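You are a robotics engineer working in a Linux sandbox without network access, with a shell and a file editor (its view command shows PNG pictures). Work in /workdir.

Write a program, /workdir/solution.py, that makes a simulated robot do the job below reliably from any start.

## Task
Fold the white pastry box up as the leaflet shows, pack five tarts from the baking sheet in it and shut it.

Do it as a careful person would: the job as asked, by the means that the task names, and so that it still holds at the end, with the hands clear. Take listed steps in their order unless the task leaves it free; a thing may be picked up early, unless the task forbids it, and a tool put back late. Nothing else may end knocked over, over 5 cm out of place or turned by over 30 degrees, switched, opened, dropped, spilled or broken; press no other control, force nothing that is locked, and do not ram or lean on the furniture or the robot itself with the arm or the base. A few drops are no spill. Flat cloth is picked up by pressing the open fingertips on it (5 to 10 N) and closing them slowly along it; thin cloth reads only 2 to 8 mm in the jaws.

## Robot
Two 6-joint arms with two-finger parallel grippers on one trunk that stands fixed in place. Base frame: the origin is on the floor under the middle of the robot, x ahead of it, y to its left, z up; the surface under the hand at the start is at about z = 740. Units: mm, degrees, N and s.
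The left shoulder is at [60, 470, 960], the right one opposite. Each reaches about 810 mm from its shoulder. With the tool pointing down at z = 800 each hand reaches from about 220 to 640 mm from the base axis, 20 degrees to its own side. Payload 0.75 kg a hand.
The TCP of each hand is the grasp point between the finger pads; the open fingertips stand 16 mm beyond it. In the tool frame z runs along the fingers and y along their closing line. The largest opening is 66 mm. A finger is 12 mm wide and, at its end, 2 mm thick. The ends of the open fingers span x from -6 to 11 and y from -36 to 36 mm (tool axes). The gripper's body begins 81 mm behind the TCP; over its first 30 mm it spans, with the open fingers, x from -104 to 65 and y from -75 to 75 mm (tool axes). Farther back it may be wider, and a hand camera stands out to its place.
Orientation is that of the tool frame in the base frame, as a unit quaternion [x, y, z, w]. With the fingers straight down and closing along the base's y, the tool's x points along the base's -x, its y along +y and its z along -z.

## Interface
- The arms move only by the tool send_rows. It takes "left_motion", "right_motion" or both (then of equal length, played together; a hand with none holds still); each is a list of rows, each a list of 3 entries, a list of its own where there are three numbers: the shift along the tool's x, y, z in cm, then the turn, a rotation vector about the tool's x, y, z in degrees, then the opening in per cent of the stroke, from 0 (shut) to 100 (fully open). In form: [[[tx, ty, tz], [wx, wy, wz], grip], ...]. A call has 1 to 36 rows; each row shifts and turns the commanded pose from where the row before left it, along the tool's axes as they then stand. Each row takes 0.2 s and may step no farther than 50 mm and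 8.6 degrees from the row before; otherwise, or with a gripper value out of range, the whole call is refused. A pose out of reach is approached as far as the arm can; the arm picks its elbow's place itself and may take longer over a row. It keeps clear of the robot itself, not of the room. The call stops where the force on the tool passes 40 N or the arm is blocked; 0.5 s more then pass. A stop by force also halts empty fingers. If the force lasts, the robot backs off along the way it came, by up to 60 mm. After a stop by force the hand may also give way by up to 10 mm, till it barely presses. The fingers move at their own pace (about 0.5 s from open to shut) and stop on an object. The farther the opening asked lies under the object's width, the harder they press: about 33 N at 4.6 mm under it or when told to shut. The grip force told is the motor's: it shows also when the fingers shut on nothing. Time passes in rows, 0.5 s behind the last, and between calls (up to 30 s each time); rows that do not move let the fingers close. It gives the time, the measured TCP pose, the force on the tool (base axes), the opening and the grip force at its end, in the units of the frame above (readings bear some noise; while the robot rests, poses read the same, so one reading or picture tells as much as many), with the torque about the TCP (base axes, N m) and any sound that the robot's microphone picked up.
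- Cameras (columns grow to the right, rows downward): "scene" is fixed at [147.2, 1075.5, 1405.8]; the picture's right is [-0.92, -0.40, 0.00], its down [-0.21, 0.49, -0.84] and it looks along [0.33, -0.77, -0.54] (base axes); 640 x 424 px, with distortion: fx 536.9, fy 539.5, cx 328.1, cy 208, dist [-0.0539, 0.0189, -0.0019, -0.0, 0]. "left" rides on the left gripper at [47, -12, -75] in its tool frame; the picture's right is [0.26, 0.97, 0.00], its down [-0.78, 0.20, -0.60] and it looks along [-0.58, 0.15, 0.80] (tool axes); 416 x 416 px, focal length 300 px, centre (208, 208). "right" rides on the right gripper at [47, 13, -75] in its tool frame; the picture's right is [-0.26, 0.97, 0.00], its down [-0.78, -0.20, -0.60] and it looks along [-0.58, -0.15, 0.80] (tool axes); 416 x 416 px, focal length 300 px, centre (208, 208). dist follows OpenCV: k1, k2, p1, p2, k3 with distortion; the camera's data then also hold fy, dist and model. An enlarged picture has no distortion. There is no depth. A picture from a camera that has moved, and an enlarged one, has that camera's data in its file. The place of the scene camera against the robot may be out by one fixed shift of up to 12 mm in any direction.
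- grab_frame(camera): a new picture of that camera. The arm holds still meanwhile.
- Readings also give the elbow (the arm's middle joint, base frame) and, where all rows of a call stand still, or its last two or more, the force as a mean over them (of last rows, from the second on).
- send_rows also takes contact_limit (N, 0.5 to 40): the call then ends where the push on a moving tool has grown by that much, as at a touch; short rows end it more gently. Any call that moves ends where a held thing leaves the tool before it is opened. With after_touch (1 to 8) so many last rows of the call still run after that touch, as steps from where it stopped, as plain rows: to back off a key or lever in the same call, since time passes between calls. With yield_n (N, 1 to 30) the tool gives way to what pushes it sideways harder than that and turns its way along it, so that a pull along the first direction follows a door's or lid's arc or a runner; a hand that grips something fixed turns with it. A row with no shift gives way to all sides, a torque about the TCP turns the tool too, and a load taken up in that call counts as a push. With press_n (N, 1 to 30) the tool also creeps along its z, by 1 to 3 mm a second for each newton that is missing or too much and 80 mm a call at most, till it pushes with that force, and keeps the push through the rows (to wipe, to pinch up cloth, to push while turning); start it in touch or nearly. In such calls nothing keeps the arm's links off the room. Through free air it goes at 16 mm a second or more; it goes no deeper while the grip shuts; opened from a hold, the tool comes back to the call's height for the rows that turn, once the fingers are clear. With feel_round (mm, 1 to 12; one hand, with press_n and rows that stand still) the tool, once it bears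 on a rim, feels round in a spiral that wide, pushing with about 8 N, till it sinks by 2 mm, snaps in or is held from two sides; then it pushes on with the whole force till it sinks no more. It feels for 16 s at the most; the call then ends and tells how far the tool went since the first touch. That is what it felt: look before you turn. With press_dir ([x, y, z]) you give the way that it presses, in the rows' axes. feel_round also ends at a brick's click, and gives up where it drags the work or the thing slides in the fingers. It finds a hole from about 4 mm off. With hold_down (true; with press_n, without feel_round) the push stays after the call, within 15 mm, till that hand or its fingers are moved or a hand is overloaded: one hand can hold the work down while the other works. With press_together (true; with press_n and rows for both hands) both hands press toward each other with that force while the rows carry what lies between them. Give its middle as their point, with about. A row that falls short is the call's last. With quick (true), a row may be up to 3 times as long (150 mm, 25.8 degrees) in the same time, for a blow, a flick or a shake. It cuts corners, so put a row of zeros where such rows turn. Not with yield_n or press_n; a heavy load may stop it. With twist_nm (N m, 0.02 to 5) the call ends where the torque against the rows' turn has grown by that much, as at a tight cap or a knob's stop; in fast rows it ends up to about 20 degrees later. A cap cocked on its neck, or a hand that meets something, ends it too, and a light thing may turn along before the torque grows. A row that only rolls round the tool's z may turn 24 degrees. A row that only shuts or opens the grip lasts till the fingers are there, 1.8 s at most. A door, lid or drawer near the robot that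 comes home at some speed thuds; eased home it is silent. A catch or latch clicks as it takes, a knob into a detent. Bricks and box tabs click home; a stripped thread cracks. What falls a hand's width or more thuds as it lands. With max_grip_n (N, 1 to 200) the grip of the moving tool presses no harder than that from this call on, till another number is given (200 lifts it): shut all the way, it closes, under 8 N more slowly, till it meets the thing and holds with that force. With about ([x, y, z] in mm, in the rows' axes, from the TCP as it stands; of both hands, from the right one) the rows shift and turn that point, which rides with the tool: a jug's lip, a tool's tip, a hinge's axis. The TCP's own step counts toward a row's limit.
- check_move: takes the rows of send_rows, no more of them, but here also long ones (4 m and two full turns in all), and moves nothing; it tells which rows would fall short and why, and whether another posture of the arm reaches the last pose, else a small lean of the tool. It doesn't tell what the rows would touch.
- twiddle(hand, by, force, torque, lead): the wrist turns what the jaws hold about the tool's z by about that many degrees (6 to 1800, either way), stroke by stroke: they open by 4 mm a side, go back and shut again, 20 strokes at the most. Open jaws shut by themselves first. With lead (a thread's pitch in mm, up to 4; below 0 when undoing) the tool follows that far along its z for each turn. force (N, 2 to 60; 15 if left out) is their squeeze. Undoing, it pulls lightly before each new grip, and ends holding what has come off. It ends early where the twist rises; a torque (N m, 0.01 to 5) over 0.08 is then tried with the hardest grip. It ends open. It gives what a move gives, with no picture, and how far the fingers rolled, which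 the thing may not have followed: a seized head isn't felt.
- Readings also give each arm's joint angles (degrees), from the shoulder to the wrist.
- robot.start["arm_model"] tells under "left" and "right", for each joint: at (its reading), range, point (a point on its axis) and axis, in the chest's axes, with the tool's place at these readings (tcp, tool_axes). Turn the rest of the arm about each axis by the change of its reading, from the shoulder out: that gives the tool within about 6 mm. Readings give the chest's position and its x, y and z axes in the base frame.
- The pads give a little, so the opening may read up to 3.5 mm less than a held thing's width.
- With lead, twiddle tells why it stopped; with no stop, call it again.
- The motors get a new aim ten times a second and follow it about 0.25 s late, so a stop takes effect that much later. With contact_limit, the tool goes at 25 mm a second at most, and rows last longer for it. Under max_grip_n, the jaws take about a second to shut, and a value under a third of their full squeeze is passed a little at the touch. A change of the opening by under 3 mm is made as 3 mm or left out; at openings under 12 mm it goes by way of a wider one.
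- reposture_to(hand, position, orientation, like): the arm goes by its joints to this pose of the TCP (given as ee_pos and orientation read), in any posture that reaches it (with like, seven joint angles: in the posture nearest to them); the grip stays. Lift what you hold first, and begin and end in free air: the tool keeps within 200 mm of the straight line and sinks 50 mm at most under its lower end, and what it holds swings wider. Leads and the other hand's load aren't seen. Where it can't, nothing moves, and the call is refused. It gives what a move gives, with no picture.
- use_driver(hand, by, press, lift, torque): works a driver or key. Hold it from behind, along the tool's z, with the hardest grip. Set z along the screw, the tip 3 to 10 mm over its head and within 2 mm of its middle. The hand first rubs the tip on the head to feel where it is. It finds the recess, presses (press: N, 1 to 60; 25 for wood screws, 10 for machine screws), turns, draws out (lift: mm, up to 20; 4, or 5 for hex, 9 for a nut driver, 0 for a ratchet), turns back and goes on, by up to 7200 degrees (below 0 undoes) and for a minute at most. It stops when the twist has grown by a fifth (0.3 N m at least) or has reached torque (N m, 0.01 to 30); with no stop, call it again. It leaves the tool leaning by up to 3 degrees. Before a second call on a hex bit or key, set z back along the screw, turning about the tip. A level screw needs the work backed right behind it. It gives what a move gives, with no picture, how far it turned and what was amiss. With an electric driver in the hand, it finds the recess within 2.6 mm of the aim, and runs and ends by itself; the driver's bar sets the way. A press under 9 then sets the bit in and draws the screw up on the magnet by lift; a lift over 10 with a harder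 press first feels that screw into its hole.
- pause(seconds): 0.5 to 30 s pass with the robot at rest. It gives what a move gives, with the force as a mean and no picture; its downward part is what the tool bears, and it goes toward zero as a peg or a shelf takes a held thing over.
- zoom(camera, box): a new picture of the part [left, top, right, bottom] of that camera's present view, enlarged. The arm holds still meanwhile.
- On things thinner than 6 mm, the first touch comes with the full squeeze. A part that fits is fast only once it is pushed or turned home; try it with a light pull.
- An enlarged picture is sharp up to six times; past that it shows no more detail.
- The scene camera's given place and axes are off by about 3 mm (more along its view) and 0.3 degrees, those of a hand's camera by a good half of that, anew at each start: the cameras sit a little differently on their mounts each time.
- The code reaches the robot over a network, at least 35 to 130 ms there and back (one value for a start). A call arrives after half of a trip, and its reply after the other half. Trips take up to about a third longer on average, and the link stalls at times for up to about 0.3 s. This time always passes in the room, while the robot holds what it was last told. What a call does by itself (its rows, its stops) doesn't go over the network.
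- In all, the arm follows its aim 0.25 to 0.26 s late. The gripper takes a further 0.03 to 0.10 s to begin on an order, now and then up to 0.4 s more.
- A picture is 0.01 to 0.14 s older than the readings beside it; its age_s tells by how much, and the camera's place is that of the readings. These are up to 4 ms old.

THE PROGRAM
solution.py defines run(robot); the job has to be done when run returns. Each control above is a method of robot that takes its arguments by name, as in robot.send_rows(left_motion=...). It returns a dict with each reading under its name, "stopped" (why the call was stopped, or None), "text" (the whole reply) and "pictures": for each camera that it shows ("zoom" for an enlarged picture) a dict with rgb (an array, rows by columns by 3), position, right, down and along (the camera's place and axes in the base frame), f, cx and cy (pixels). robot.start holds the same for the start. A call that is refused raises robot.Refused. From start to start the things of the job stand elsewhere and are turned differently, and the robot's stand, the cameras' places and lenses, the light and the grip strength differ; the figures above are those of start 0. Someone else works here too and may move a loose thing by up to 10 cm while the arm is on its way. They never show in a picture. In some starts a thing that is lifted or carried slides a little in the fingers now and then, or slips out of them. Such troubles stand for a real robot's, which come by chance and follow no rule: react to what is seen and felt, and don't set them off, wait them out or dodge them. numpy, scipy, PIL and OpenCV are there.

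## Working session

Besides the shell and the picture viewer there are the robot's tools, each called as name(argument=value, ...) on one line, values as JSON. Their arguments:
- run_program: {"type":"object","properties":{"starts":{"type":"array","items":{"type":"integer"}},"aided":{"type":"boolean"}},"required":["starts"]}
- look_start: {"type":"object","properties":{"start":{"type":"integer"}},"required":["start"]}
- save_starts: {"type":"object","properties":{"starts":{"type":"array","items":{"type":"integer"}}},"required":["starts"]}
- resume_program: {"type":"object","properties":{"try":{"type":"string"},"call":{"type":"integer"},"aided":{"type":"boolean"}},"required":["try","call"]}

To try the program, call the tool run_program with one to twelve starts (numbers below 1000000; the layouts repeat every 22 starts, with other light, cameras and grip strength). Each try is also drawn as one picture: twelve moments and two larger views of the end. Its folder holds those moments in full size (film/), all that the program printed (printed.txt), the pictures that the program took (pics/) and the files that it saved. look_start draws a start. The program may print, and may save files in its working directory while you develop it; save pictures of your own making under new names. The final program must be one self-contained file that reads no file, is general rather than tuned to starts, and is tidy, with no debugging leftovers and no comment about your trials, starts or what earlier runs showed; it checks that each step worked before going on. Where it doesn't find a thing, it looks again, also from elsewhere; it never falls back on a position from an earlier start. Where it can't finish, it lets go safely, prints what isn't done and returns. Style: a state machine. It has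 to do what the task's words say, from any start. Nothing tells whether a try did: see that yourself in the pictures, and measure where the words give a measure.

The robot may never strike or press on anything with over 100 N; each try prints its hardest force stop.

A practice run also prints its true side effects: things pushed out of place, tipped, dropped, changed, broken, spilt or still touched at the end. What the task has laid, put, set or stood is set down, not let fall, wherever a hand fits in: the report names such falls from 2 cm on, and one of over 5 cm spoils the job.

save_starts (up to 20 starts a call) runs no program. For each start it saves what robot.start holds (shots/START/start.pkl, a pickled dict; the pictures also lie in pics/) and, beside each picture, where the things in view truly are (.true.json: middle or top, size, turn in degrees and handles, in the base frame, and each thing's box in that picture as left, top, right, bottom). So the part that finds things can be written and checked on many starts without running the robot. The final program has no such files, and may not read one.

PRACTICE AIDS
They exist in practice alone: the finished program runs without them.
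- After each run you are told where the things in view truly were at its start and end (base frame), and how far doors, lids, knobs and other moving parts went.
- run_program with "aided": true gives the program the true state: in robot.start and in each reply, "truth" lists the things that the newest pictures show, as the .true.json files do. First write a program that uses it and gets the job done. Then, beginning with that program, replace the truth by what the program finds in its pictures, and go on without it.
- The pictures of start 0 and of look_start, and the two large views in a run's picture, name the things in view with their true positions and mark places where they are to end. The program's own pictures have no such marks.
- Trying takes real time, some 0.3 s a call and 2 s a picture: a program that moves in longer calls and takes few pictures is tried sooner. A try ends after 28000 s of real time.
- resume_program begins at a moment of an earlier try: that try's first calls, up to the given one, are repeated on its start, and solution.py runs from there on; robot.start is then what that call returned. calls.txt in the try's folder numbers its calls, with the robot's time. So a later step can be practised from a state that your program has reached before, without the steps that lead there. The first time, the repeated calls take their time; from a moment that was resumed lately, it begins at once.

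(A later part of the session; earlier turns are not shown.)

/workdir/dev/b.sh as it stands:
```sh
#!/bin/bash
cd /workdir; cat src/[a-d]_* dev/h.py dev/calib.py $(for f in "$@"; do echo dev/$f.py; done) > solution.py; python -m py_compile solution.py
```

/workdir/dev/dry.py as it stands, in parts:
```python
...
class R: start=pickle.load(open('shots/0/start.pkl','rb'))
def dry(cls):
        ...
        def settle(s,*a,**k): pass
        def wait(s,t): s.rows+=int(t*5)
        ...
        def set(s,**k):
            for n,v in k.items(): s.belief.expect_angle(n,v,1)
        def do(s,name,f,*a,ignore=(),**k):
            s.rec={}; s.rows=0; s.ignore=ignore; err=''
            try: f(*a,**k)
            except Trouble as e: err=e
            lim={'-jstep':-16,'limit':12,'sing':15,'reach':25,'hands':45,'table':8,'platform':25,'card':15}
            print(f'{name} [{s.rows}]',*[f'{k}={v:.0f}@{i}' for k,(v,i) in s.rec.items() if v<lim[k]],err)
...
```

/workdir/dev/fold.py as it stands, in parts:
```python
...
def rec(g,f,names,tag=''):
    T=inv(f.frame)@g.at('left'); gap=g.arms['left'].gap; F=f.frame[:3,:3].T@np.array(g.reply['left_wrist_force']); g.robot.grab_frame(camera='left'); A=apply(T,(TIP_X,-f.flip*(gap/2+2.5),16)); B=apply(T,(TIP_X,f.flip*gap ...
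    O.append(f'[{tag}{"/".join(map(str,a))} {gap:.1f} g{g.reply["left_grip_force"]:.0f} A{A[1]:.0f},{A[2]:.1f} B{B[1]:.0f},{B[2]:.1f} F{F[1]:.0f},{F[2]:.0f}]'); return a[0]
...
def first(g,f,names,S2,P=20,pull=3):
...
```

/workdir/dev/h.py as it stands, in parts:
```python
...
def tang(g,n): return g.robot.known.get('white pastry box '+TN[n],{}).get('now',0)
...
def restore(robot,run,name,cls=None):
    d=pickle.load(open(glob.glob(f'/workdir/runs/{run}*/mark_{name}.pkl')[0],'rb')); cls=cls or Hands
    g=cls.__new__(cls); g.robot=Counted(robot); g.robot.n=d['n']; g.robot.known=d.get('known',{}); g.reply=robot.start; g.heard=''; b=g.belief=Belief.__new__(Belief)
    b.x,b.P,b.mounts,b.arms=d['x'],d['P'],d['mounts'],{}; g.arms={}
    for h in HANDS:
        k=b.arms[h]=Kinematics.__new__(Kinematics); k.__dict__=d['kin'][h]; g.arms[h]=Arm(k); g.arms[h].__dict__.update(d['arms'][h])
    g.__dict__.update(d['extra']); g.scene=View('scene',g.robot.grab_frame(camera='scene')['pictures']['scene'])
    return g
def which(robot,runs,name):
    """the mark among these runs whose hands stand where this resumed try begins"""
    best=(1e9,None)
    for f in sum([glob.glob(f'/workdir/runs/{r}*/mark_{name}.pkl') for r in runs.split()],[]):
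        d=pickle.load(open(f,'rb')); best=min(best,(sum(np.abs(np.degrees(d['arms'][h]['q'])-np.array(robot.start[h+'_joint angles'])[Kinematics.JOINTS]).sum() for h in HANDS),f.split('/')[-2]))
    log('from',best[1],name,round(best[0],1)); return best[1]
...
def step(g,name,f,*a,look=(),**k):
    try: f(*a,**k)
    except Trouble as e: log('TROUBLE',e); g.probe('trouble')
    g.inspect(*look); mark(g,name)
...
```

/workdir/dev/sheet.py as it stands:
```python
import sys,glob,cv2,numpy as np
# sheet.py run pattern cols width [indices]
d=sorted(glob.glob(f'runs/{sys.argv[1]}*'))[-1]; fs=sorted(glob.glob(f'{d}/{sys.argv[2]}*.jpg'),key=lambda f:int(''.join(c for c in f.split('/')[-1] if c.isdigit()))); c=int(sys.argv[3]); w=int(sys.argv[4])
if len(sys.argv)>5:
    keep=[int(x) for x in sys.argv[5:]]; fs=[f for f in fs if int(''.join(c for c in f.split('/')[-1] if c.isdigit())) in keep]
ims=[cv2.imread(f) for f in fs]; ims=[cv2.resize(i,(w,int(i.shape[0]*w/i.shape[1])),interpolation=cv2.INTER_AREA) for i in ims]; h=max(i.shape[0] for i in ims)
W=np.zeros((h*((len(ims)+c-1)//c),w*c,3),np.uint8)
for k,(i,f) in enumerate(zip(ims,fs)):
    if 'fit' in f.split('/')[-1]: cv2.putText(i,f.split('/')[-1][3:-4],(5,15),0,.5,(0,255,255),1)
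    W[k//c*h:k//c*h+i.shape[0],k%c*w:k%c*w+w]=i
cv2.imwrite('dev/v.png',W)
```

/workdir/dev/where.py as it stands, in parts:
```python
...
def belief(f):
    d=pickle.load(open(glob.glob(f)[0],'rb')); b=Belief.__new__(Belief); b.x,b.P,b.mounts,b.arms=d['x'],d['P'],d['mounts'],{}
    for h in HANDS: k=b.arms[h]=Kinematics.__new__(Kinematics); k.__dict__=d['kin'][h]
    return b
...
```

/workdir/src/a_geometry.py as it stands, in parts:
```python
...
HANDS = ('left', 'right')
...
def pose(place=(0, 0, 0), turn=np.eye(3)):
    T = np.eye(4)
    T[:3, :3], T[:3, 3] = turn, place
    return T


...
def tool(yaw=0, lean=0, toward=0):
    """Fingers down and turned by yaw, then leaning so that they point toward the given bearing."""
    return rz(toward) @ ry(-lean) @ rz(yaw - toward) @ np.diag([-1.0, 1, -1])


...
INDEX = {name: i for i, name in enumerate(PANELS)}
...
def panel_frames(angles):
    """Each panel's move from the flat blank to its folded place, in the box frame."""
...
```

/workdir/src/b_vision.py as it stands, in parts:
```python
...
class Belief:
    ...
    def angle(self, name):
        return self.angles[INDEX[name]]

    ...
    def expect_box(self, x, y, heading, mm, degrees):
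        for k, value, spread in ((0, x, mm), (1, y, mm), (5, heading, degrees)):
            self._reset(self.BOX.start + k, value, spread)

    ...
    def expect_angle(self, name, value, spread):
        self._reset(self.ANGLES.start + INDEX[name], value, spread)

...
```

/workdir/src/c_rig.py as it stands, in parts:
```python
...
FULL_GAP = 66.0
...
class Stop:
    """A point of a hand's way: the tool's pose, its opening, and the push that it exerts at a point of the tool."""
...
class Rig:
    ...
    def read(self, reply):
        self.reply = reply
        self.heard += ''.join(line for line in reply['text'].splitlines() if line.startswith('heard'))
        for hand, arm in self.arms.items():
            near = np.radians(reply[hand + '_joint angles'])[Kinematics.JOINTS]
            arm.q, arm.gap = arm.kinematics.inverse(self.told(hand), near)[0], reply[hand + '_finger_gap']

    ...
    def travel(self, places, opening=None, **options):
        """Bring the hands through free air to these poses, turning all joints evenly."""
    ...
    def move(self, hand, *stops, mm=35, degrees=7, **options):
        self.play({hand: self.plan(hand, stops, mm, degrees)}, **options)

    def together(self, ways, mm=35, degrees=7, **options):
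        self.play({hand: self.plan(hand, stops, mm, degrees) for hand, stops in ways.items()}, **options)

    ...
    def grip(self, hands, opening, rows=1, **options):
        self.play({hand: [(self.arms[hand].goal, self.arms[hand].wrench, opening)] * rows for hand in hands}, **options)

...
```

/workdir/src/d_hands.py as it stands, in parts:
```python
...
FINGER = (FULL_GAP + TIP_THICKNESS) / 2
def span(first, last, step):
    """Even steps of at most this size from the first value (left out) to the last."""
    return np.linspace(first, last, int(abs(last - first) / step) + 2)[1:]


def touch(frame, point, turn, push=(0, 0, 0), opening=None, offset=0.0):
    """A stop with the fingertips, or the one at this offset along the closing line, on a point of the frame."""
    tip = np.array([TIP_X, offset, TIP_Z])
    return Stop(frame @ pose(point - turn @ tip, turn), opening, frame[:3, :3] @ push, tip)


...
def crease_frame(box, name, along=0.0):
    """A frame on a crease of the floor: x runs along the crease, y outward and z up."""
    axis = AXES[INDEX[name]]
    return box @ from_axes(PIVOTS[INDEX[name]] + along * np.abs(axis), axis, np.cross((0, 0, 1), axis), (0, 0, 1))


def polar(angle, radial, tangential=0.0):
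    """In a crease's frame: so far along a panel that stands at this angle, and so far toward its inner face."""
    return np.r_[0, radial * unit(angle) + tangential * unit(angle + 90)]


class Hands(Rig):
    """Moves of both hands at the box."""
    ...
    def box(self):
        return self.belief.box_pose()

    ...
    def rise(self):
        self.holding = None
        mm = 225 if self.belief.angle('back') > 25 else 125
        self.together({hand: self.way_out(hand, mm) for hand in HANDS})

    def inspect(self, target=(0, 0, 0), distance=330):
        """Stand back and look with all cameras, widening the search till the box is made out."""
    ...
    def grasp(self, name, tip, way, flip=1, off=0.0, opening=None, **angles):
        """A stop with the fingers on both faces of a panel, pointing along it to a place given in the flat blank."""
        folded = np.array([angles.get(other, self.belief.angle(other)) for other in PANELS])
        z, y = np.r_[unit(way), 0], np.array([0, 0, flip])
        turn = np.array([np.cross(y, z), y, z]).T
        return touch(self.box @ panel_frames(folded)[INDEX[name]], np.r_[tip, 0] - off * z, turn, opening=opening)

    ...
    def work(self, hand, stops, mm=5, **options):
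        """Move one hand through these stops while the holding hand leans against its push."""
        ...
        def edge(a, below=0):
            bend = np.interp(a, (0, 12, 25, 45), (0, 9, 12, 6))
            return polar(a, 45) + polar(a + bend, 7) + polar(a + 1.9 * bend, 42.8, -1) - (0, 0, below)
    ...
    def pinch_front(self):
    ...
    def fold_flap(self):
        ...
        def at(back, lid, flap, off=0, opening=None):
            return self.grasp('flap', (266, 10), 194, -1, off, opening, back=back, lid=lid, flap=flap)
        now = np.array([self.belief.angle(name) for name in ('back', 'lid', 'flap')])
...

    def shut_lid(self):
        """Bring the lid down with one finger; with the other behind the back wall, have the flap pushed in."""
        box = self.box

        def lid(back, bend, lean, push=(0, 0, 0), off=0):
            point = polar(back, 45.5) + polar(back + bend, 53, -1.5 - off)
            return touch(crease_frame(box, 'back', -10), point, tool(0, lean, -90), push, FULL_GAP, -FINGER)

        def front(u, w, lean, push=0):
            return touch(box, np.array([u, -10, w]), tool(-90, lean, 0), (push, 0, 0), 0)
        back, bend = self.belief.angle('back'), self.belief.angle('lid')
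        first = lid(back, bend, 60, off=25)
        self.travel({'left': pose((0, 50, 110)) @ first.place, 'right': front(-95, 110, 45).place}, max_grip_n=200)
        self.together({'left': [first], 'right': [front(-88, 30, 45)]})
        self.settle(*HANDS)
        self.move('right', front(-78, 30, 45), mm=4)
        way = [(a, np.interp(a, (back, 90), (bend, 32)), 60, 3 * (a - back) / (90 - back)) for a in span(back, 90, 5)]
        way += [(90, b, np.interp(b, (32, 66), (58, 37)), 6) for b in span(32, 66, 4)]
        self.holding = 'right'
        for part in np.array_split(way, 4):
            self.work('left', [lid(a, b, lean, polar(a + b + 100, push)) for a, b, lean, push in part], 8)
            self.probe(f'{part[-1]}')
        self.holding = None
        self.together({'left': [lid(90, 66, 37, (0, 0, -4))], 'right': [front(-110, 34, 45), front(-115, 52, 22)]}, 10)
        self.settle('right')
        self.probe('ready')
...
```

```bash
cd /workdir; cat runs/055*/log.txt | cut -c1-250; python dev/sheet.py 055 snap 5 400
```

```text
from 054_start15 turned 0.9
  1 tipped [365,-113,90,tilt7] sideL=89 sideR=90 earFL=90 earFR=90 earBL=87 earBR=87 front=90 top=90 inner=91 wingL=102 wingR=102 l:lag[-0.4 -0.   1. ] F[-2.  2.  3.] g66 r:lag[-0.   0.8 -0.6] F[ 7.  6. -5.] g8
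  2 scooped [366,-114,90] lid=4 l:lag[ 0.8  0.3 -0.6] F[-2.  2.  4.] g66 r:lag[ 1.2  1.1 -0.6] F[-6. -7. 13.] g8
  3 raised [366,-113,90,tilt1] earBL=90 earBR=90 back=91 lid=18 l:lag[ 0.6 -1.5 -1.8] F[-10.  12.   0.] g66 r:lag[ 0.5  1.8 -0.4] F[-2. -4. 11.] g8
MARK raised call 413 t=632 box[ 371. -113.   90.][366,-112,90] sideL=89 sideR=90 earFL=90 earFR=90 earBL=88 earBR=88 front=89 top=89(seen 84) inner=90(seen 96) back=44(seen 41) lid=7(seen 11) wingL=102 wingR=102
  5 pinched [366,-112,90] back=45 lid=6 r:lag[ 0.9  0.5 -0.1] F[ 1.  1. 12.] g8
  6 folded [366,-111,90] back=25 flap=94 l:lag[ 1.6 -2.9 -1.2] F[-3.  8.  0.] g2 r:lag[ 0.6  0.3 -0.1] F[ 2.  2. 11.] g8
   survey 7: 2 of 3 fit
MARK flap call 438 t=667 box[ 371. -113.   90.][366,-111,90] sideL=89 sideR=90 earFL=90 earFR=90 earBL=88 earBR=88 front=89 top=89(seen 84) inner=90(seen 95) back=44(seen 39) lid=6(seen 13) flap=46(seen 41) wingL=102 wingR=102
  8 [62.  21.6 60.   1.4] [361,-160,86,tilt38] earBL=87 earBR=87 back=37 lid=3 flap=29 l:lag[ 0.1 -4.3  7.6] F[-7.  6.  4.] g66 r:lag[-0.9 -1.1 -0.4] F[-4. -2.  4.] g0
  9 [85.3 30.3 60.   2.7] [364,-183,86,tilt54] back=64 lid=-4 flap=19 l:lag[-7.4 -2.8 17.9] F[-5. 10.  3.] g66 r:lag[ 2.4  3.4 -0.9] F[-4. -5.  4.] g0
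  10 [90.  47.1 48.7  6. ] [368,-188,86,tilt55] back=59 lid=6 flap=35 l:lag[-9.5  0.2 14.9] F[-8. 17.  4.] g66 r:lag[ 5.1  8.5 -3.4] F[-0. -6.  5.] g0
  11 [90. 66. 37.  6.] [364,-182,87,tilt50] back=50 lid=1 l:lag[-1.8 -9.2 13.3] F[-7. 10.  3.] g66 r:lag[-0.4  1.2 -1.6] F[-2. -0.  4.] g0
  12 ready [364,-173,87,tilt49] back=47 l:lag[-3.  -3.1  7.6] F[ 3. -5. -5.] g66 r:lag[-0.4 -0.5  0.7] F[-0.  0. -7.] g0
  13 -95 [365,-155,90,tilt49] l:lag[-2.5 -2.9  7.1] F[ 3. -4. -6.] g66 r:lag[ 0.8 -0.1  0.8] F[-5. -6.  2.] g0
  14 -80 [364,-137,90,tilt48] l:lag[ 1.4 -6.3  5.1] F[ 3. -2. -5.] g66 r:lag[-2.5 -1.5  0.7] F[-7. -5.  3.] g0
  15 -70 [362,-122,90,tilt49] l:lag[  7.4 -11.6   1.3] F[ 5. -5. -5.] g66 r:lag[-8.6 -2.4 -0.5] F[-8. -5.  2.] g0
  16 -62 [360,-109,90,tilt48] l:lag[ 11.4 -16.1  -0.8] F[ 4. -4. -5.] g66 r:lag[-12.9  -4.5  -1.5] F[-6. -5.  3.] g0
  17 -56 [360,-101,91,tilt49] l:lag[ 11.7 -16.1  -1.3] F[ 1. -1. -6.] g66 r:lag[-15.   -5.1  -2.1] F[-7. -5.  2.] g0
  18 72 [360,-103,91,tilt46] l:lag[  8.  -17.1   9. ] F[-6.  9.  2.] g66 r:lag[-14.   -4.3  -3. ] F[ 9.  6. -5.] g0
  19 78 [360,-105,91,tilt44] back=44 l:lag[  8.4 -17.9   8.1] F[-8. 12.  2.] g66 r:lag[-14.3  -4.5  -3. ] F[ 8.  6. -5.] g0
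  20 85 [360,-106,91,tilt43] l:lag[  9.3 -17.5   7.6] F[-7. 12.  3.] g66 r:lag[-14.2  -5.   -2.5] F[ 8.  6. -4.] g0
  21 clear [360,-106,91,tilt43] l:lag[-6.5 -4.7 13.8] F[-8. 12.  1.] g66 r:lag[-1.8  1.2  0.3] F[ 7.  4. -5.] g0
  22 home [360,-111,91,tilt36] back=36 l:lag[-13.5  -8.2  26.2] F[-3.  6.  7.] g66 r:lag[-1.1  0.4  0.1] F[ 5.  4. -5.] g0
  23 free [360,-111,91,tilt36] l:lag[ 0.7 -1.8 -2.3] F[ 5. -9. -3.] g66 r:lag[-1.   0.2 -0.1] F[ 5.  2. -4.] g0
   survey 24: 0 of 3 fit
   survey 25: 0 of 3 fit
   survey 26: 0 of 3 fit
Traceback (most recent call last):
  File "solution.py", line 1219, in run
    try: f(robot)
         ~^^^^^^^
  File "solution.py", line 1266, in run
    step(g,'shut',g.shut_lid)
    ~~~~^^^^^^^^^^^^^^^^^^^^^
  File "solution.py", line 1216, in step
    g.inspect(*look); mark(g,name)
    ~~~~~~~~~^^^^^^^
  File "solution.py", line 818, in inspect
    raise Trouble('the box is not in sight')
<run_path>.Trouble: the box is not in sight
```

View /workdir/dev/v.png

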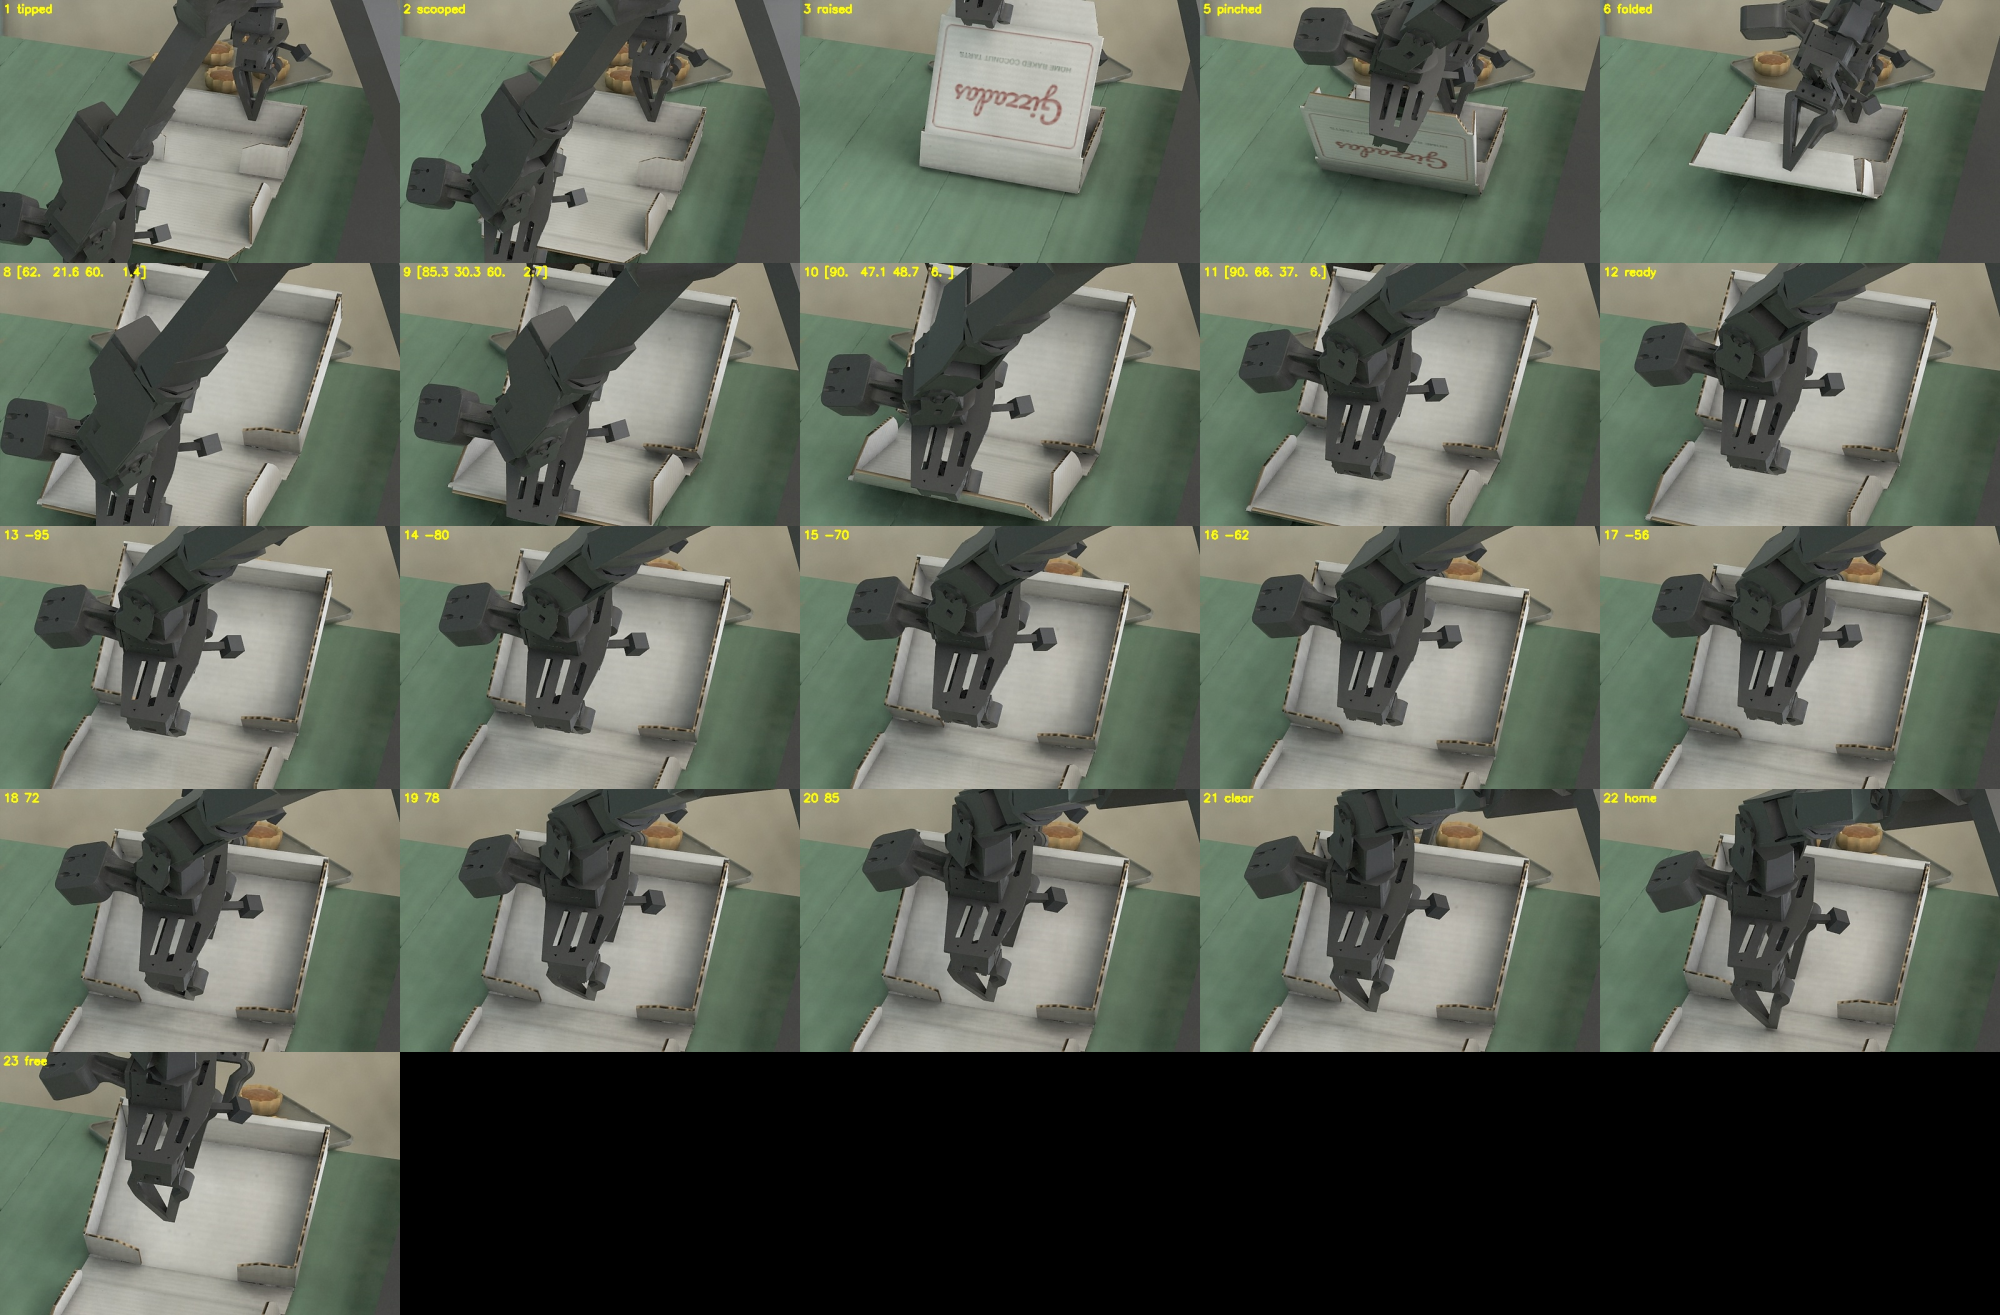

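```bash
cd /workdir; python - <<'E'
s=open('src/d_hands.py').read()
s=s.replace('''        def lid(back, bend, lean, push=(0, 0, 0), off=0):
            point = polar(back, 45.5) + polar(back + bend, 53, -1.5 - off)
            return touch(crease_frame(box, 'back', -10), point, tool(0, lean, -90), push, FULL_GAP, -FINGER)
''','''        def lid(back, bend, lean, push=(0, 0, 0), off=0):
            radius, opening = (np.interp(back + bend, (55, 110), ends) for ends in ((95, 53), (30, FULL_GAP)))
            point = polar(back, 45.5) + polar(back + bend, radius, -1.5 - off)
            return touch(crease_frame(box, 'back', -10), point, tool(0, lean, -90), push, opening, -opening / 2 - 1.2)
''')
s=s.replace('''        first = lid(back, bend, 60, off=25)
        self.travel({'left': pose((0, 50, 110)) @ first.place, 'right': front(-95, 110, 45).place}, max_grip_n=200)
        self.together({'left': [first], 'right': [front(-88, 30, 45)]})
        self.settle(*HANDS)
        self.move('right', front(-78, 30, 45), mm=4)
        way = [(a, np.interp(a, (back, 90), (bend, 32)), 60, 3 * (a - back) / (90 - back)) for a in span(back, 90, 5)]
''','''        first = lid(back, bend, 70, off=18)
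        behind = pose(70 * box[:3, 0]) @ first.place
        self.travel({'left': pose((0, 0, 120)) @ behind, 'right': front(-95, 110, 45).place}, 30, max_grip_n=200)
        self.together({'left': [behind, first], 'right': [front(-88, 36, 45)]})
        self.settle(*HANDS)
        self.move('right', front(-77, 36, 45), mm=4)
        self.probe('behind')
        way = [(a, *(np.interp(a, (back, 90), ends) for ends in ((bend, 28), (70, 60), (0, 3)))) for a in span(back, 90, 5)]
''').replace("np.interp(b, (32, 66), (58, 37)), 6) for b in span(32, 66, 4)]","np.interp(b, (28, 66), (60, 37)), 6) for b in span(28, 66, 4)]")
s=s.replace("return self.grasp('flap', (266, 10), 194","return self.grasp('flap', (266, -5), 194")
open('src/d_hands.py','w').write(s)
E
cat > dev/d1.py <<'E'
exec(open('dev/dry.py').read())
T=('floor','front','top','inner','sideR','earFR')
g=dry(Hands); g.belief.expect_box(370,-115,90,1,1); g.inspect()
g.set(sideL=90,sideR=90,earFL=90,earFR=90,earBL=90,earBR=90,front=90,top=90,inner=90,wingL=100,wingR=100)
g.set(back=42,lid=8,flap=46); g.do('look',g.inspect,(60,0,60))
def probe(t):
    if t=='behind': print(g.rec['card']); g.ignore=('lid','flap','back','wingL','wingR','front','top','inner'); del g.rec['card']
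g.probe=probe
g.do('shut',g.shut_lid,ignore=('front','top','inner'))
E
python dev/d1.py
cat > dev/e27.py <<'E'
@guarded
def run(robot):
    g=restore(robot,which(robot,'055','flap'),'flap')
    Hands.probe=lambda g,t: probe(g,t,pt=(0,0,60),w=190)
    g.shut_lid(); g.rise(); g.wait(10); g.probe('end')
E
dev/b.sh e27
```

```text
look [8] -jstep=-16@4l 
(np.float64(10.373425412692756), '9lflap')
shut [146] 
```

resume_program(try="055_start15", call=438, aided=true)

```text
start 15: the program ran to its end; ended at 726 s after 61 calls; force stops 0; side effects: tart sheet tipped; tart sheet on the floor; gizzada on the floor; gizzada on the floor; gizzada on the floor; tart sheet was pushed out of place; picture: runs/056_start15/film.png
truly, at the start (base frame, mm): white pastry box middle [338.0, 277.0, 741.0], turned -87.0 degrees; tart middle [497.0, -5.0, 753.0], turned 136.0 degrees; white pastry box inside top [339.0, 277.0, 743.0], turned -87.0 degrees; tart middle [357.0, -37.0, 753.0], turned -104.0 degrees; tart middle [387.0, -121.0, 753.0], turned -64.0 degrees; tart middle [412.0, 21.0, 753.0], turned 176.0 degrees; tart middle [442.0, -63.0, 753.0], turned -144.0 degrees; baking sheet middle [413.0, -35.0, 744.0], turned 136.0 degrees; white pastry box right side middle [345.0, 156.0, 741.0], turned to 0.0 degrees (shut 90.0, open 0.0); white pastry box back wall middle [434.0, 283.0, 741.0], turned to -0.0 degrees (shut 90.0, open 0.0); white pastry box front wall middle [241.0, 272.0, 741.0], turned to -0.0 degrees (shut 90.0, open 0.0); white pastry box right back ear middle [441.0, 162.0, 741.0], turned to 0.0 degrees (shut 90.0, open 0.0); white pastry box right front ear middle [246.0, 150.0, 741.0], turned to -0.0 degrees (shut 90.0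, open 0.0); white pastry box wall top middle [215.0, 270.0, 741.0], turned to -0.0 degrees (shut 90.0, open 0.0); white pastry box inner wall middle [190.0, 269.0, 741.0], turned to 0.0 degrees (shut 90.0, open 0.0); white pastry box left side middle [330.0, 399.0, 741.0], turned to 0.0 degrees (shut 90.0, open 0.0)
truly, at the end (base frame, mm): white pastry box middle [374.0, -188.0, 741.0], turned 6.0 degrees; white pastry box inside top [374.0, -186.0, 743.0], turned 6.0 degrees; white pastry box lid flap middle [361.0, -63.0, 926.0], turned to 40.4 degrees (shut 90.0, open 0.0); white pastry box wall top middle [381.0, -259.0, 787.0], turned to 88.4 degrees (shut 90.0, open 0.0); white pastry box inner wall middle [381.0, -255.0, 765.0], turned to 90.7 degrees (shut 90.0, open 0.0); white pastry box front wall middle [381.0, -262.0, 764.0], turned to 89.3 degrees (shut 90.0, open 0.0); white pastry box left front ear middle [311.0, -266.0, 764.0], turned to 89.6 degrees (shut 90.0, open 0.0); white pastry box lid middle [362.0, -70.0, 843.0], turned to 28.7 degrees (shut 90.0, open 0.0); white pastry box right lid wing middle [454.0, -76.0, 849.0], turned to 101.7 degrees (shut 90.0, open 0.0); white pastry box left lid wing middle [273.0, -94.0, 849.0], turned to 101.6 degrees (shut 90.0, open 0.0); white pastry box left side middle [275.0, -198.0, 764.0], turned to 89.3 degrees (shut 90.0, open 0.0); white pastry box right side middle [472.0, -178.0, 764.0], turned to 90.0 degrees (shut 90.0, open 0.0); white pastry box left back ear middle [293.0, -124.0, 764.0], turned to 88.3 degrees (shut 90.0, open 0.0); white pastry box right back ear middle [440.0, -109.0, 764.0], turned to 88.0 degrees (shut 90.0, open 0.0); white pastry box back wall middle [365.0,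 -99.0, 759.0], turned to 48.8 degrees (shut 90.0, open 0.0)
truly, parts that move: white pastry box right side turns from 90 (shut) to 0 (open) degrees: 0 at the start, 0 to 90 on the way, 90 at the end; white pastry box back wall turns from 90 (shut) to 0 (open) degrees: -0 at the start, -0.8 to 90.9 on the way, 48.8 at the end; white pastry box front wall turns from 90 (shut) to 0 (open) degrees: -0 at the start, -0 to 90.5 on the way, 89.3 at the end; white pastry box right back ear turns from 90 (shut) to 0 (open) degrees: 0 at the start, 0 to 96.8 on the way, 88 at the end; white pastry box right front ear turns from 90 (shut) to 0 (open) degrees: -0 at the start, -0 to -0 on the way, -0 at the end; white pastry box wall top turns from 90 (shut) to 0 (open) degrees: -0 at the start, -0 to 90.3 on the way, 88.4 at the end; white pastry box inner wall turns from 90 (shut) to 0 (open) degrees: 0 at the start, 0 to 91.1 on the way, 90.7 at the end; white pastry box left side turns from 90 (shut) to 0 (open) degrees: 0 at the start, 0 to 89.4 on the way, 89.3 at the end
```

```bash
cd /workdir; cat runs/056*/log.txt | cut -c1-250; python dev/sheet.py 056 snap 5 400
```

```text
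from 055_start15 flap 0.6
  1 behind [366,-111,90] sideL=89 sideR=90 earFL=90 earFR=90 earBL=88 earBR=88 front=89 top=89 inner=90 back=44 lid=6 flap=46 wingL=102 wingR=102 l:lag[0.5 0.4 0.2] F[-3.  3.  2.] g30 r:lag[ 0.5 -0.9 -0.1] F[-4. -1.  2.] g0
  2 [66.7 21.1 64.5  1.6] [366,-110,90,tilt1] back=74 lid=9 l:lag[ 0.5  0.2 -1.1] F[-7.  7.  4.] g50 r:lag[-1.  -0.7 -0.4] F[-6. -2.  3.] g0
  3 [90. 28. 60.  3.] [369,-108,89,tilt9] back=91 lid=19 l:lag[-5.1  5.6  0.6] F[-6. 12.  5.] g64 r:lag[ 0.9  1.3 -0.6] F[-3. -4.  2.] g0
  4 [90.  47.  48.5  6. ] [371,-112,89,tilt5] earBL=96 earBR=96 lid=47 l:lag[-8.8  6.5  7.7] F[-5. 13.  5.] g66 r:lag[ 3.8  2.7 -0.4] F[-4. -6.  2.] g0
  5 [90. 66. 37.  6.] [370,-116,90] lid=63 l:lag[-8.   4.3  7. ] F[-6. 13.  5.] g66 r:lag[4.2 3.3 0.1] F[ 0. -4.  2.] g0
  6 ready [368,-123,89] earBL=91 earBR=91 lid=53 l:lag[-4.9  3.9  1.7] F[ 1.  1. -4.] g66 r:lag[ 0.2 -1.2  0.4] F[-0. -0. -6.] g0
  7 -95 [368,-124,89] l:lag[-4.3  3.9  0.7] F[ 1. -0. -4.] g66 r:lag[ 0.5 -0.1  0.7] F[-6. -5.  3.] g0
  8 -80 [362,-136,89] lid=46 l:lag[ 1.6 -2.  -2.2] F[ 4. -3. -5.] g66 r:lag[-3.  -1.9 -0.3] F[-7. -4.  3.] g0
  9 -70 [362,-138,90] lid=38 flap=66 l:lag[ 3.4 -2.2 -5. ] F[ 1.  3. -3.] g66 r:lag[-3.6  0.3 -1.1] F[-8. -8.  1.] g0
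  10 -62 [364,-141,90] lid=33 flap=79 l:lag[ 4.  -0.9 -7.1] F[ 4.  2. -3.] g65 r:lag[-4.3  2.  -3.2] F[ -6. -10.   3.] g0
  11 -56 [365,-142,91] flap=82 l:lag[ 3.6  0.6 -7.7] F[ 5.  2. -0.] g65 r:lag[-3.3  4.9 -6.3] F[ -9. -14.   8.] g0
  12 72 [366,-143,91] l:lag[  3.1   1.5 -11.8] F[-9. 21. 17.] g66 r:lag[-2.4  5.4 -4.4] F[ 7. -3. -5.] g0
  13 78 [367,-145,90] flap=78 l:lag[  5.1   3.  -16.1] F[-9. 21. 19.] g66 r:lag[-0.2  6.2 -2.2] F[12. -2. -5.] g0
  14 85 [368,-148,90] l:lag[  6.7   4.3 -22.4] F[-12.  26.  23.] g65 r:lag[ 1.   7.5 -1.7] F[ 9. -3. -6.] g0
  15 clear [368,-148,90] lid=48 flap=30 l:lag[-0.2  5.8 -6.9] F[-0.  3. 12.] g66 r:lag[-0.4  0.7  0.3] F[ 9.  4. -6.] g0
  16 home [368,-148,90] l:lag[-4.2  5.1 -6.9] F[-3.  7. 23.] g66 r:lag[ 1.7  0.3 -0.1] F[ 6.  2. -5.] g0
   >> 493 ['heard: thud, thud, thud, thud']
  17 free [374,-188,96] earBL=88 earBR=88 back=53 lid=30 flap=40 l:lag[ 0.6 -0.4 -3.7] F[  9. -13.  -4.] g66 r:lag[ 1.7  0.1 -0.4] F[ 6.  2. -3.] g0
  18 end [374,-188,96] back=49
```

View /workdir/dev/v.png

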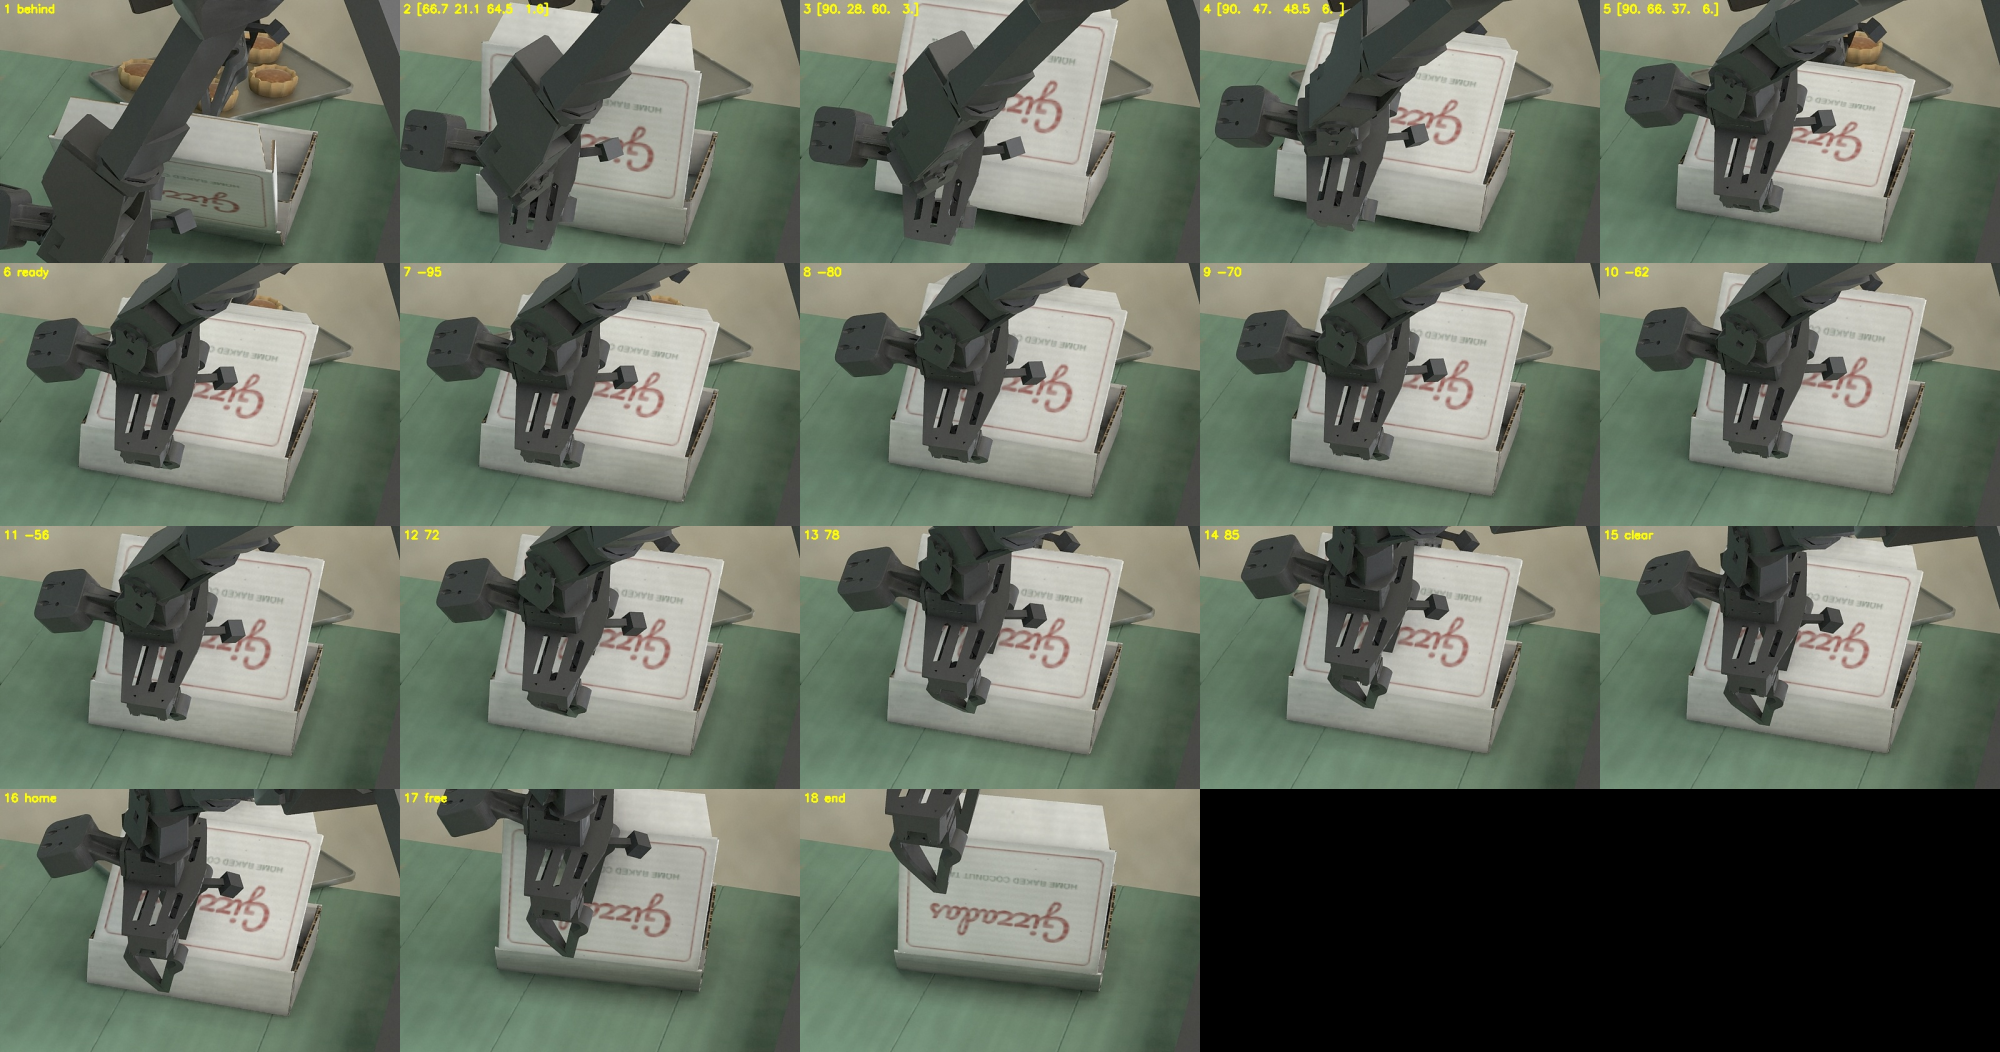

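```bash
cd /workdir
python - <<'E'
s=open('src/d_hands.py').read()
i=s.index('    def shut_lid(self):')
open('dev/old_shut.py','w').write(s[i:])
s=s[:i]+'''    def squash_flap(self, gap=0):
        """With one finger behind the lid, push the flap over with the other and squeeze it flat."""
        def at(u, opening, behind=3.5, push=0):
            stop = self.grasp('lid', (u, -5), 194, -1)
            return Stop(stop.place @ pose((0, behind - opening / 2, 0)), opening, -push * along)
        along = (self.box @ panel_frames(self.belief.angles)[INDEX['lid']])[:3, 0]
        self.travel({'left': at(340, 26).place}, 26, max_grip_n=200)
        grasp = self.pinch_front()
        self.move('right', Stop(grasp, push=(0, 0, -7)))
        self.holding = 'right'
        self.move('left', at(290, 26, 8))
        self.settle('left')
        for u, opening, behind, push in ((274, 26, 8, 2), (262, 30, 6, 6), (250, 32, 4, 8), (238, 32, 4, 6), (228, 32, 4, 3)):
            self.work('left', [at(u, opening, behind, push)], 4)
            self.probe(f'{u}')
        self.move('left', at(228, 20, 2), mm=4)
        self.grip(['left'], gap, 4)
        self.wait(6)
        self.probe('squashed')
        self.move('left', at(228, FULL_GAP, 12), at(300, FULL_GAP, 12), mm=10)
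        self.holding = None
        self.move('right', grasp)
        self.grip(['right'], 34)
        self.belief.expect_angle('flap', 95, 12)

    def shut_lid(self):
        """Bring the lid down with one fingertip while the other hand backs the front wall."""
        box = self.box

        def lid(back, bend, push=0, off=0):
            point = polar(back, 45.5) + polar(back + bend, 100, -1.5 - off)
            lean = np.interp(back + bend, (55, 110, 180), (70, 62, 30))
            return touch(crease_frame(box, 'back', -5), point, tool(0, lean, -90), polar(back + bend + 90, push), 12, -7)

        def front(u, w):
            return touch(box, np.array([u, 0, w]), tool(-90, 45, 0), opening=0)
        back, bend = self.belief.angle('back'), self.belief.angle('lid')
        first = lid(back, bend, off=18)
        behind = pose(70 * box[:3, 0]) @ first.place
        self.travel({'left': pose((0, 0, 120)) @ behind, 'right': front(-95, 110).place}, 12, max_grip_n=200)
        self.together({'left': [behind, first], 'right': [front(-88, 36)]})
        self.settle(*HANDS)
        self.move('right', front(-77, 36), mm=4)
        self.probe('behind')
        way = [(a, *(np.interp(a, (back, 90), ends) for ends in ((bend, 20), (0, 2)))) for a in span(back, 90, 5)]
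        way += [(90, b, 2.5) for b in span(20, 90, 4)]
        self.holding = 'right'
        for part in np.array_split(way, 7):
            self.work('left', [lid(*step) for step in part], 10)
            self.probe(f'{part[-1]}')
        self.work('left', [lid(90, 90, 12)])
        self.wait(6)
        self.probe('home')
        self.work('left', [lid(90, 90)])
        for b in (87, 80, 65):
            self.work('left', [lid(90, b)])
            self.probe(f'free {b}')
        self.holding = None
        for name in ('back', 'lid', 'flap'):
            self.belief.expect_angle(name, 85, 6)
'''
open('src/d_hands.py','w').write(s)
E
cat > dev/d1.py <<'E'
exec(open('dev/dry.py').read())
T=('floor','front','top','inner','sideR','earFR')
g=dry(Hands); g.belief.expect_box(370,-115,90,1,1); g.inspect()
g.set(sideL=90,sideR=90,earFL=90,earFR=90,earBL=90,earBR=90,front=90,top=90,inner=90,wingL=100,wingR=100)
g.set(back=42,lid=8,flap=46); g.do('look',g.inspect,(60,0,60))
g.do('squash',g.squash_flap,ignore=T+('lid','flap')); g.set(flap=100); g.do('look',g.inspect,(60,0,60))
def probe(t):
    if t=='behind': print(g.rec['card']); g.ignore=('lid','flap','back','wingL','wingR','front','top','inner'); del g.rec['card']
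g.probe=probe
g.do('shut',g.shut_lid,ignore=('front','top','inner'))
E
python dev/d1.py
cat > dev/e27.py <<'E'
@guarded
def run(robot):
    g=restore(robot,which(robot,'055','flap'),'flap')
    g.belief.expect_angle('back',44,1); g.belief.expect_angle('lid',6,1)
    Hands.probe=lambda g,t: probe(g,t,pt=(170,0,140),w=150)
    step(g,'squashed',g.squash_flap,look=[(60,0,60)])
    Hands.probe=lambda g,t: probe(g,t,pt=(0,0,60),w=190)
    if tang(g,'flap')>90: g.shut_lid()
E
dev/b.sh e27
```

```text
look [8] -jstep=-16@4l 
squash [105] card=6@31rearFL 
look [23] card=12@1rfront 
(np.float64(20.567552782624627), '21llid')
shut [111] limit=5@64lj1 reach=22@64l 
```

resume_program(try="055_start15", call=438, aided=true)

```text
start 15: the program ran to its end; ended at 713 s after 39 calls; force stops 0; side effects: tart sheet was pushed out of place; picture: runs/057_start15/film.png
truly, at the start (base frame, mm): white pastry box middle [338.0, 277.0, 741.0], turned -87.0 degrees; tart middle [497.0, -5.0, 753.0], turned 136.0 degrees; white pastry box inside top [339.0, 277.0, 743.0], turned -87.0 degrees; tart middle [357.0, -37.0, 753.0], turned -104.0 degrees; tart middle [387.0, -121.0, 753.0], turned -64.0 degrees; tart middle [412.0, 21.0, 753.0], turned 176.0 degrees; tart middle [442.0, -63.0, 753.0], turned -144.0 degrees; baking sheet middle [413.0, -35.0, 744.0], turned 136.0 degrees; white pastry box right side middle [345.0, 156.0, 741.0], turned to 0.0 degrees (shut 90.0, open 0.0); white pastry box back wall middle [434.0, 283.0, 741.0], turned to -0.0 degrees (shut 90.0, open 0.0); white pastry box front wall middle [241.0, 272.0, 741.0], turned to -0.0 degrees (shut 90.0, open 0.0); white pastry box right back ear middle [441.0, 162.0, 741.0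], turned to 0.0 degrees (shut 90.0, open 0.0); white pastry box right front ear middle [246.0, 150.0, 741.0], turned to -0.0 degrees (shut 90.0, open 0.0); white pastry box wall top middle [215.0, 270.0, 741.0], turned to -0.0 degrees (shut 90.0, open 0.0); white pastry box inner wall middle [190.0, 269.0, 741.0], turned to 0.0 degrees (shut 90.0, open 0.0); white pastry box left side middle [330.0, 399.0, 741.0], turned to 0.0 degrees (shut 90.0, open 0.0)
truly, at the end (base frame, mm): white pastry box middle [370.0, -111.0, 741.0], turned -1.0 degrees; tart middle [480.0, -332.0, 753.0], turned 137.0 degrees; white pastry box inside top [370.0, -109.0, 743.0], turned -1.0 degrees; tart middle [340.0, -365.0, 753.0], turned -103.0 degrees; tart middle [372.0, -449.0, 753.0], turned -63.0 degrees; tart middle [394.0, -307.0, 753.0], turned 177.0 degrees; tart middle [426.0, -391.0, 753.0], turned -143.0 degrees; white pastry box wall top middle [369.0, -182.0, 787.0], turned to 87.9 degrees (shut 90.0, open 0.0); white pastry box left lid wing middle [281.0, 41.0, 821.0], turned to 101.7 degrees (shut 90.0, open 0.0); white pastry box front wall middle [369.0, -185.0, 764.0], turned to 89.3 degrees (shut 90.0, open 0.0); white pastry box inner wall middle [369.0, -178.0, 765.0], turned to 91.2 degrees (shut 90.0, open 0.0); white pastry box lid flap middle [373.0, 106.0, 875.0], turned to 2.4 degrees (shut 90.0, open 0.0); white pastry box right front ear middle [439.0, -183.0, 764.0], turned to 89.6 degrees (shut 90.0, open 0.0); white pastry box left back ear middle [297.0, -38.0, 764.0], turned to 88.1 degrees (shut 90.0, open 0.0); white pastry box lid middle [372.0, 51.0, 808.0], turned to 32.0 degrees (shut 90.0, open 0.0); white pastry box left side middle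 [271.0, -110.0, 764.0], turned to 89.3 degrees (shut 90.0, open 0.0)
truly, parts that move: white pastry box right side turns from 90 (shut) to 0 (open) degrees: 0 at the start, 0 to 90 on the way, 90 at the end; white pastry box back wall turns from 90 (shut) to 0 (open) degrees: -0 at the start, -0 to 43.6 on the way, 42.2 at the end; white pastry box front wall turns from 90 (shut) to 0 (open) degrees: -0 at the start, -0 to 89.9 on the way, 89.3 at the end; white pastry box right back ear turns from 90 (shut) to 0 (open) degrees: 0 at the start, 0 to 0 on the way, 0 at the end; white pastry box right front ear turns from 90 (shut) to 0 (open) degrees: -0 at the start, -0 to 89.6 on the way, 89.6 at the end; white pastry box wall top turns from 90 (shut) to 0 (open) degrees: -0 at the start, -0 to 88.7 on the way, 87.9 at the end; white pastry box inner wall turns from 90 (shut) to 0 (open) degrees: 0 at the start, 0 to 92 on the way, 91.2 at the end; white pastry box left side turns from 90 (shut) to 0 (open) degrees: 0 at the start, 0 to 89.4 on the way, 89.3 at the end
```

```bash
cd /workdir; cat runs/057*/log.txt | cut -c1-250; python dev/sheet.py 057 snap 5 400
```

```text
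from 055_start15 flap 0.6
  1 274 [366,-108,90] sideL=89 sideR=90 earFL=90 earFR=90 earBL=88 earBR=88 front=90 top=89 inner=92 back=44 lid=6 flap=47 wingL=102 wingR=102 l:lag[ 0.2 -2.8  2.4] F[-5.  6.  2.] g26 r:lag[-2.   0.4  0.5] F[ 0. -1. 13.] g8
  2 262 [367,-108,90] l:lag[ 1.1 -6.9  5.2] F[-5.  7.  3.] g29 r:lag[-2.1  0.4  0.5] F[-6. -8.  8.] g8
  3 250 [370,-111,88] lid=21 l:lag[-5.1  1.6 -0.3] F[-6. 16. 14.] g32 r:lag[-0.4  1.9  0.7] F[ -4. -10.   6.] g8
  4 238 [370,-111,88] lid=57 l:lag[-4.1  2.3  1.8] F[-3. 10.  6.] g32 r:lag[-0.2  2.1  0.6] F[-4. -7.  9.] g8
  5 228 [371,-112,88] lid=64 flap=43 l:lag[-0.4  2.7 -9.8] F[-8. 14. 17.] g32 r:lag[0.2 2.3 0.7] F[ 1. -1. 11.] g8
  6 squashed [371,-112,88] flap=-13 r:lag[0.2 2.2 0.6] F[-0. -1. 11.] g8
   survey 7: 1 of 3 fit
   survey 8: 1 of 3 fit
   survey 9: 1 of 3 fit
Traceback (most recent call last):
  File "solution.py", line 1238, in run
    try: f(robot)
         ~^^^^^^^
  File "solution.py", line 1283, in run
    step(g,'squashed',g.squash_flap,look=[(60,0,60)])
    ~~~~^^^^^^^^^^^^^^^^^^^^^^^^^^^^^^^^^^^^^^^^^^^^^
  File "solution.py", line 1235, in step
    g.inspect(*look); mark(g,name)
    ~~~~~~~~~^^^^^^^
  File "solution.py", line 818, in inspect
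    raise Trouble('the box is not in sight')
<run_path>.Trouble: the box is not in sight
```

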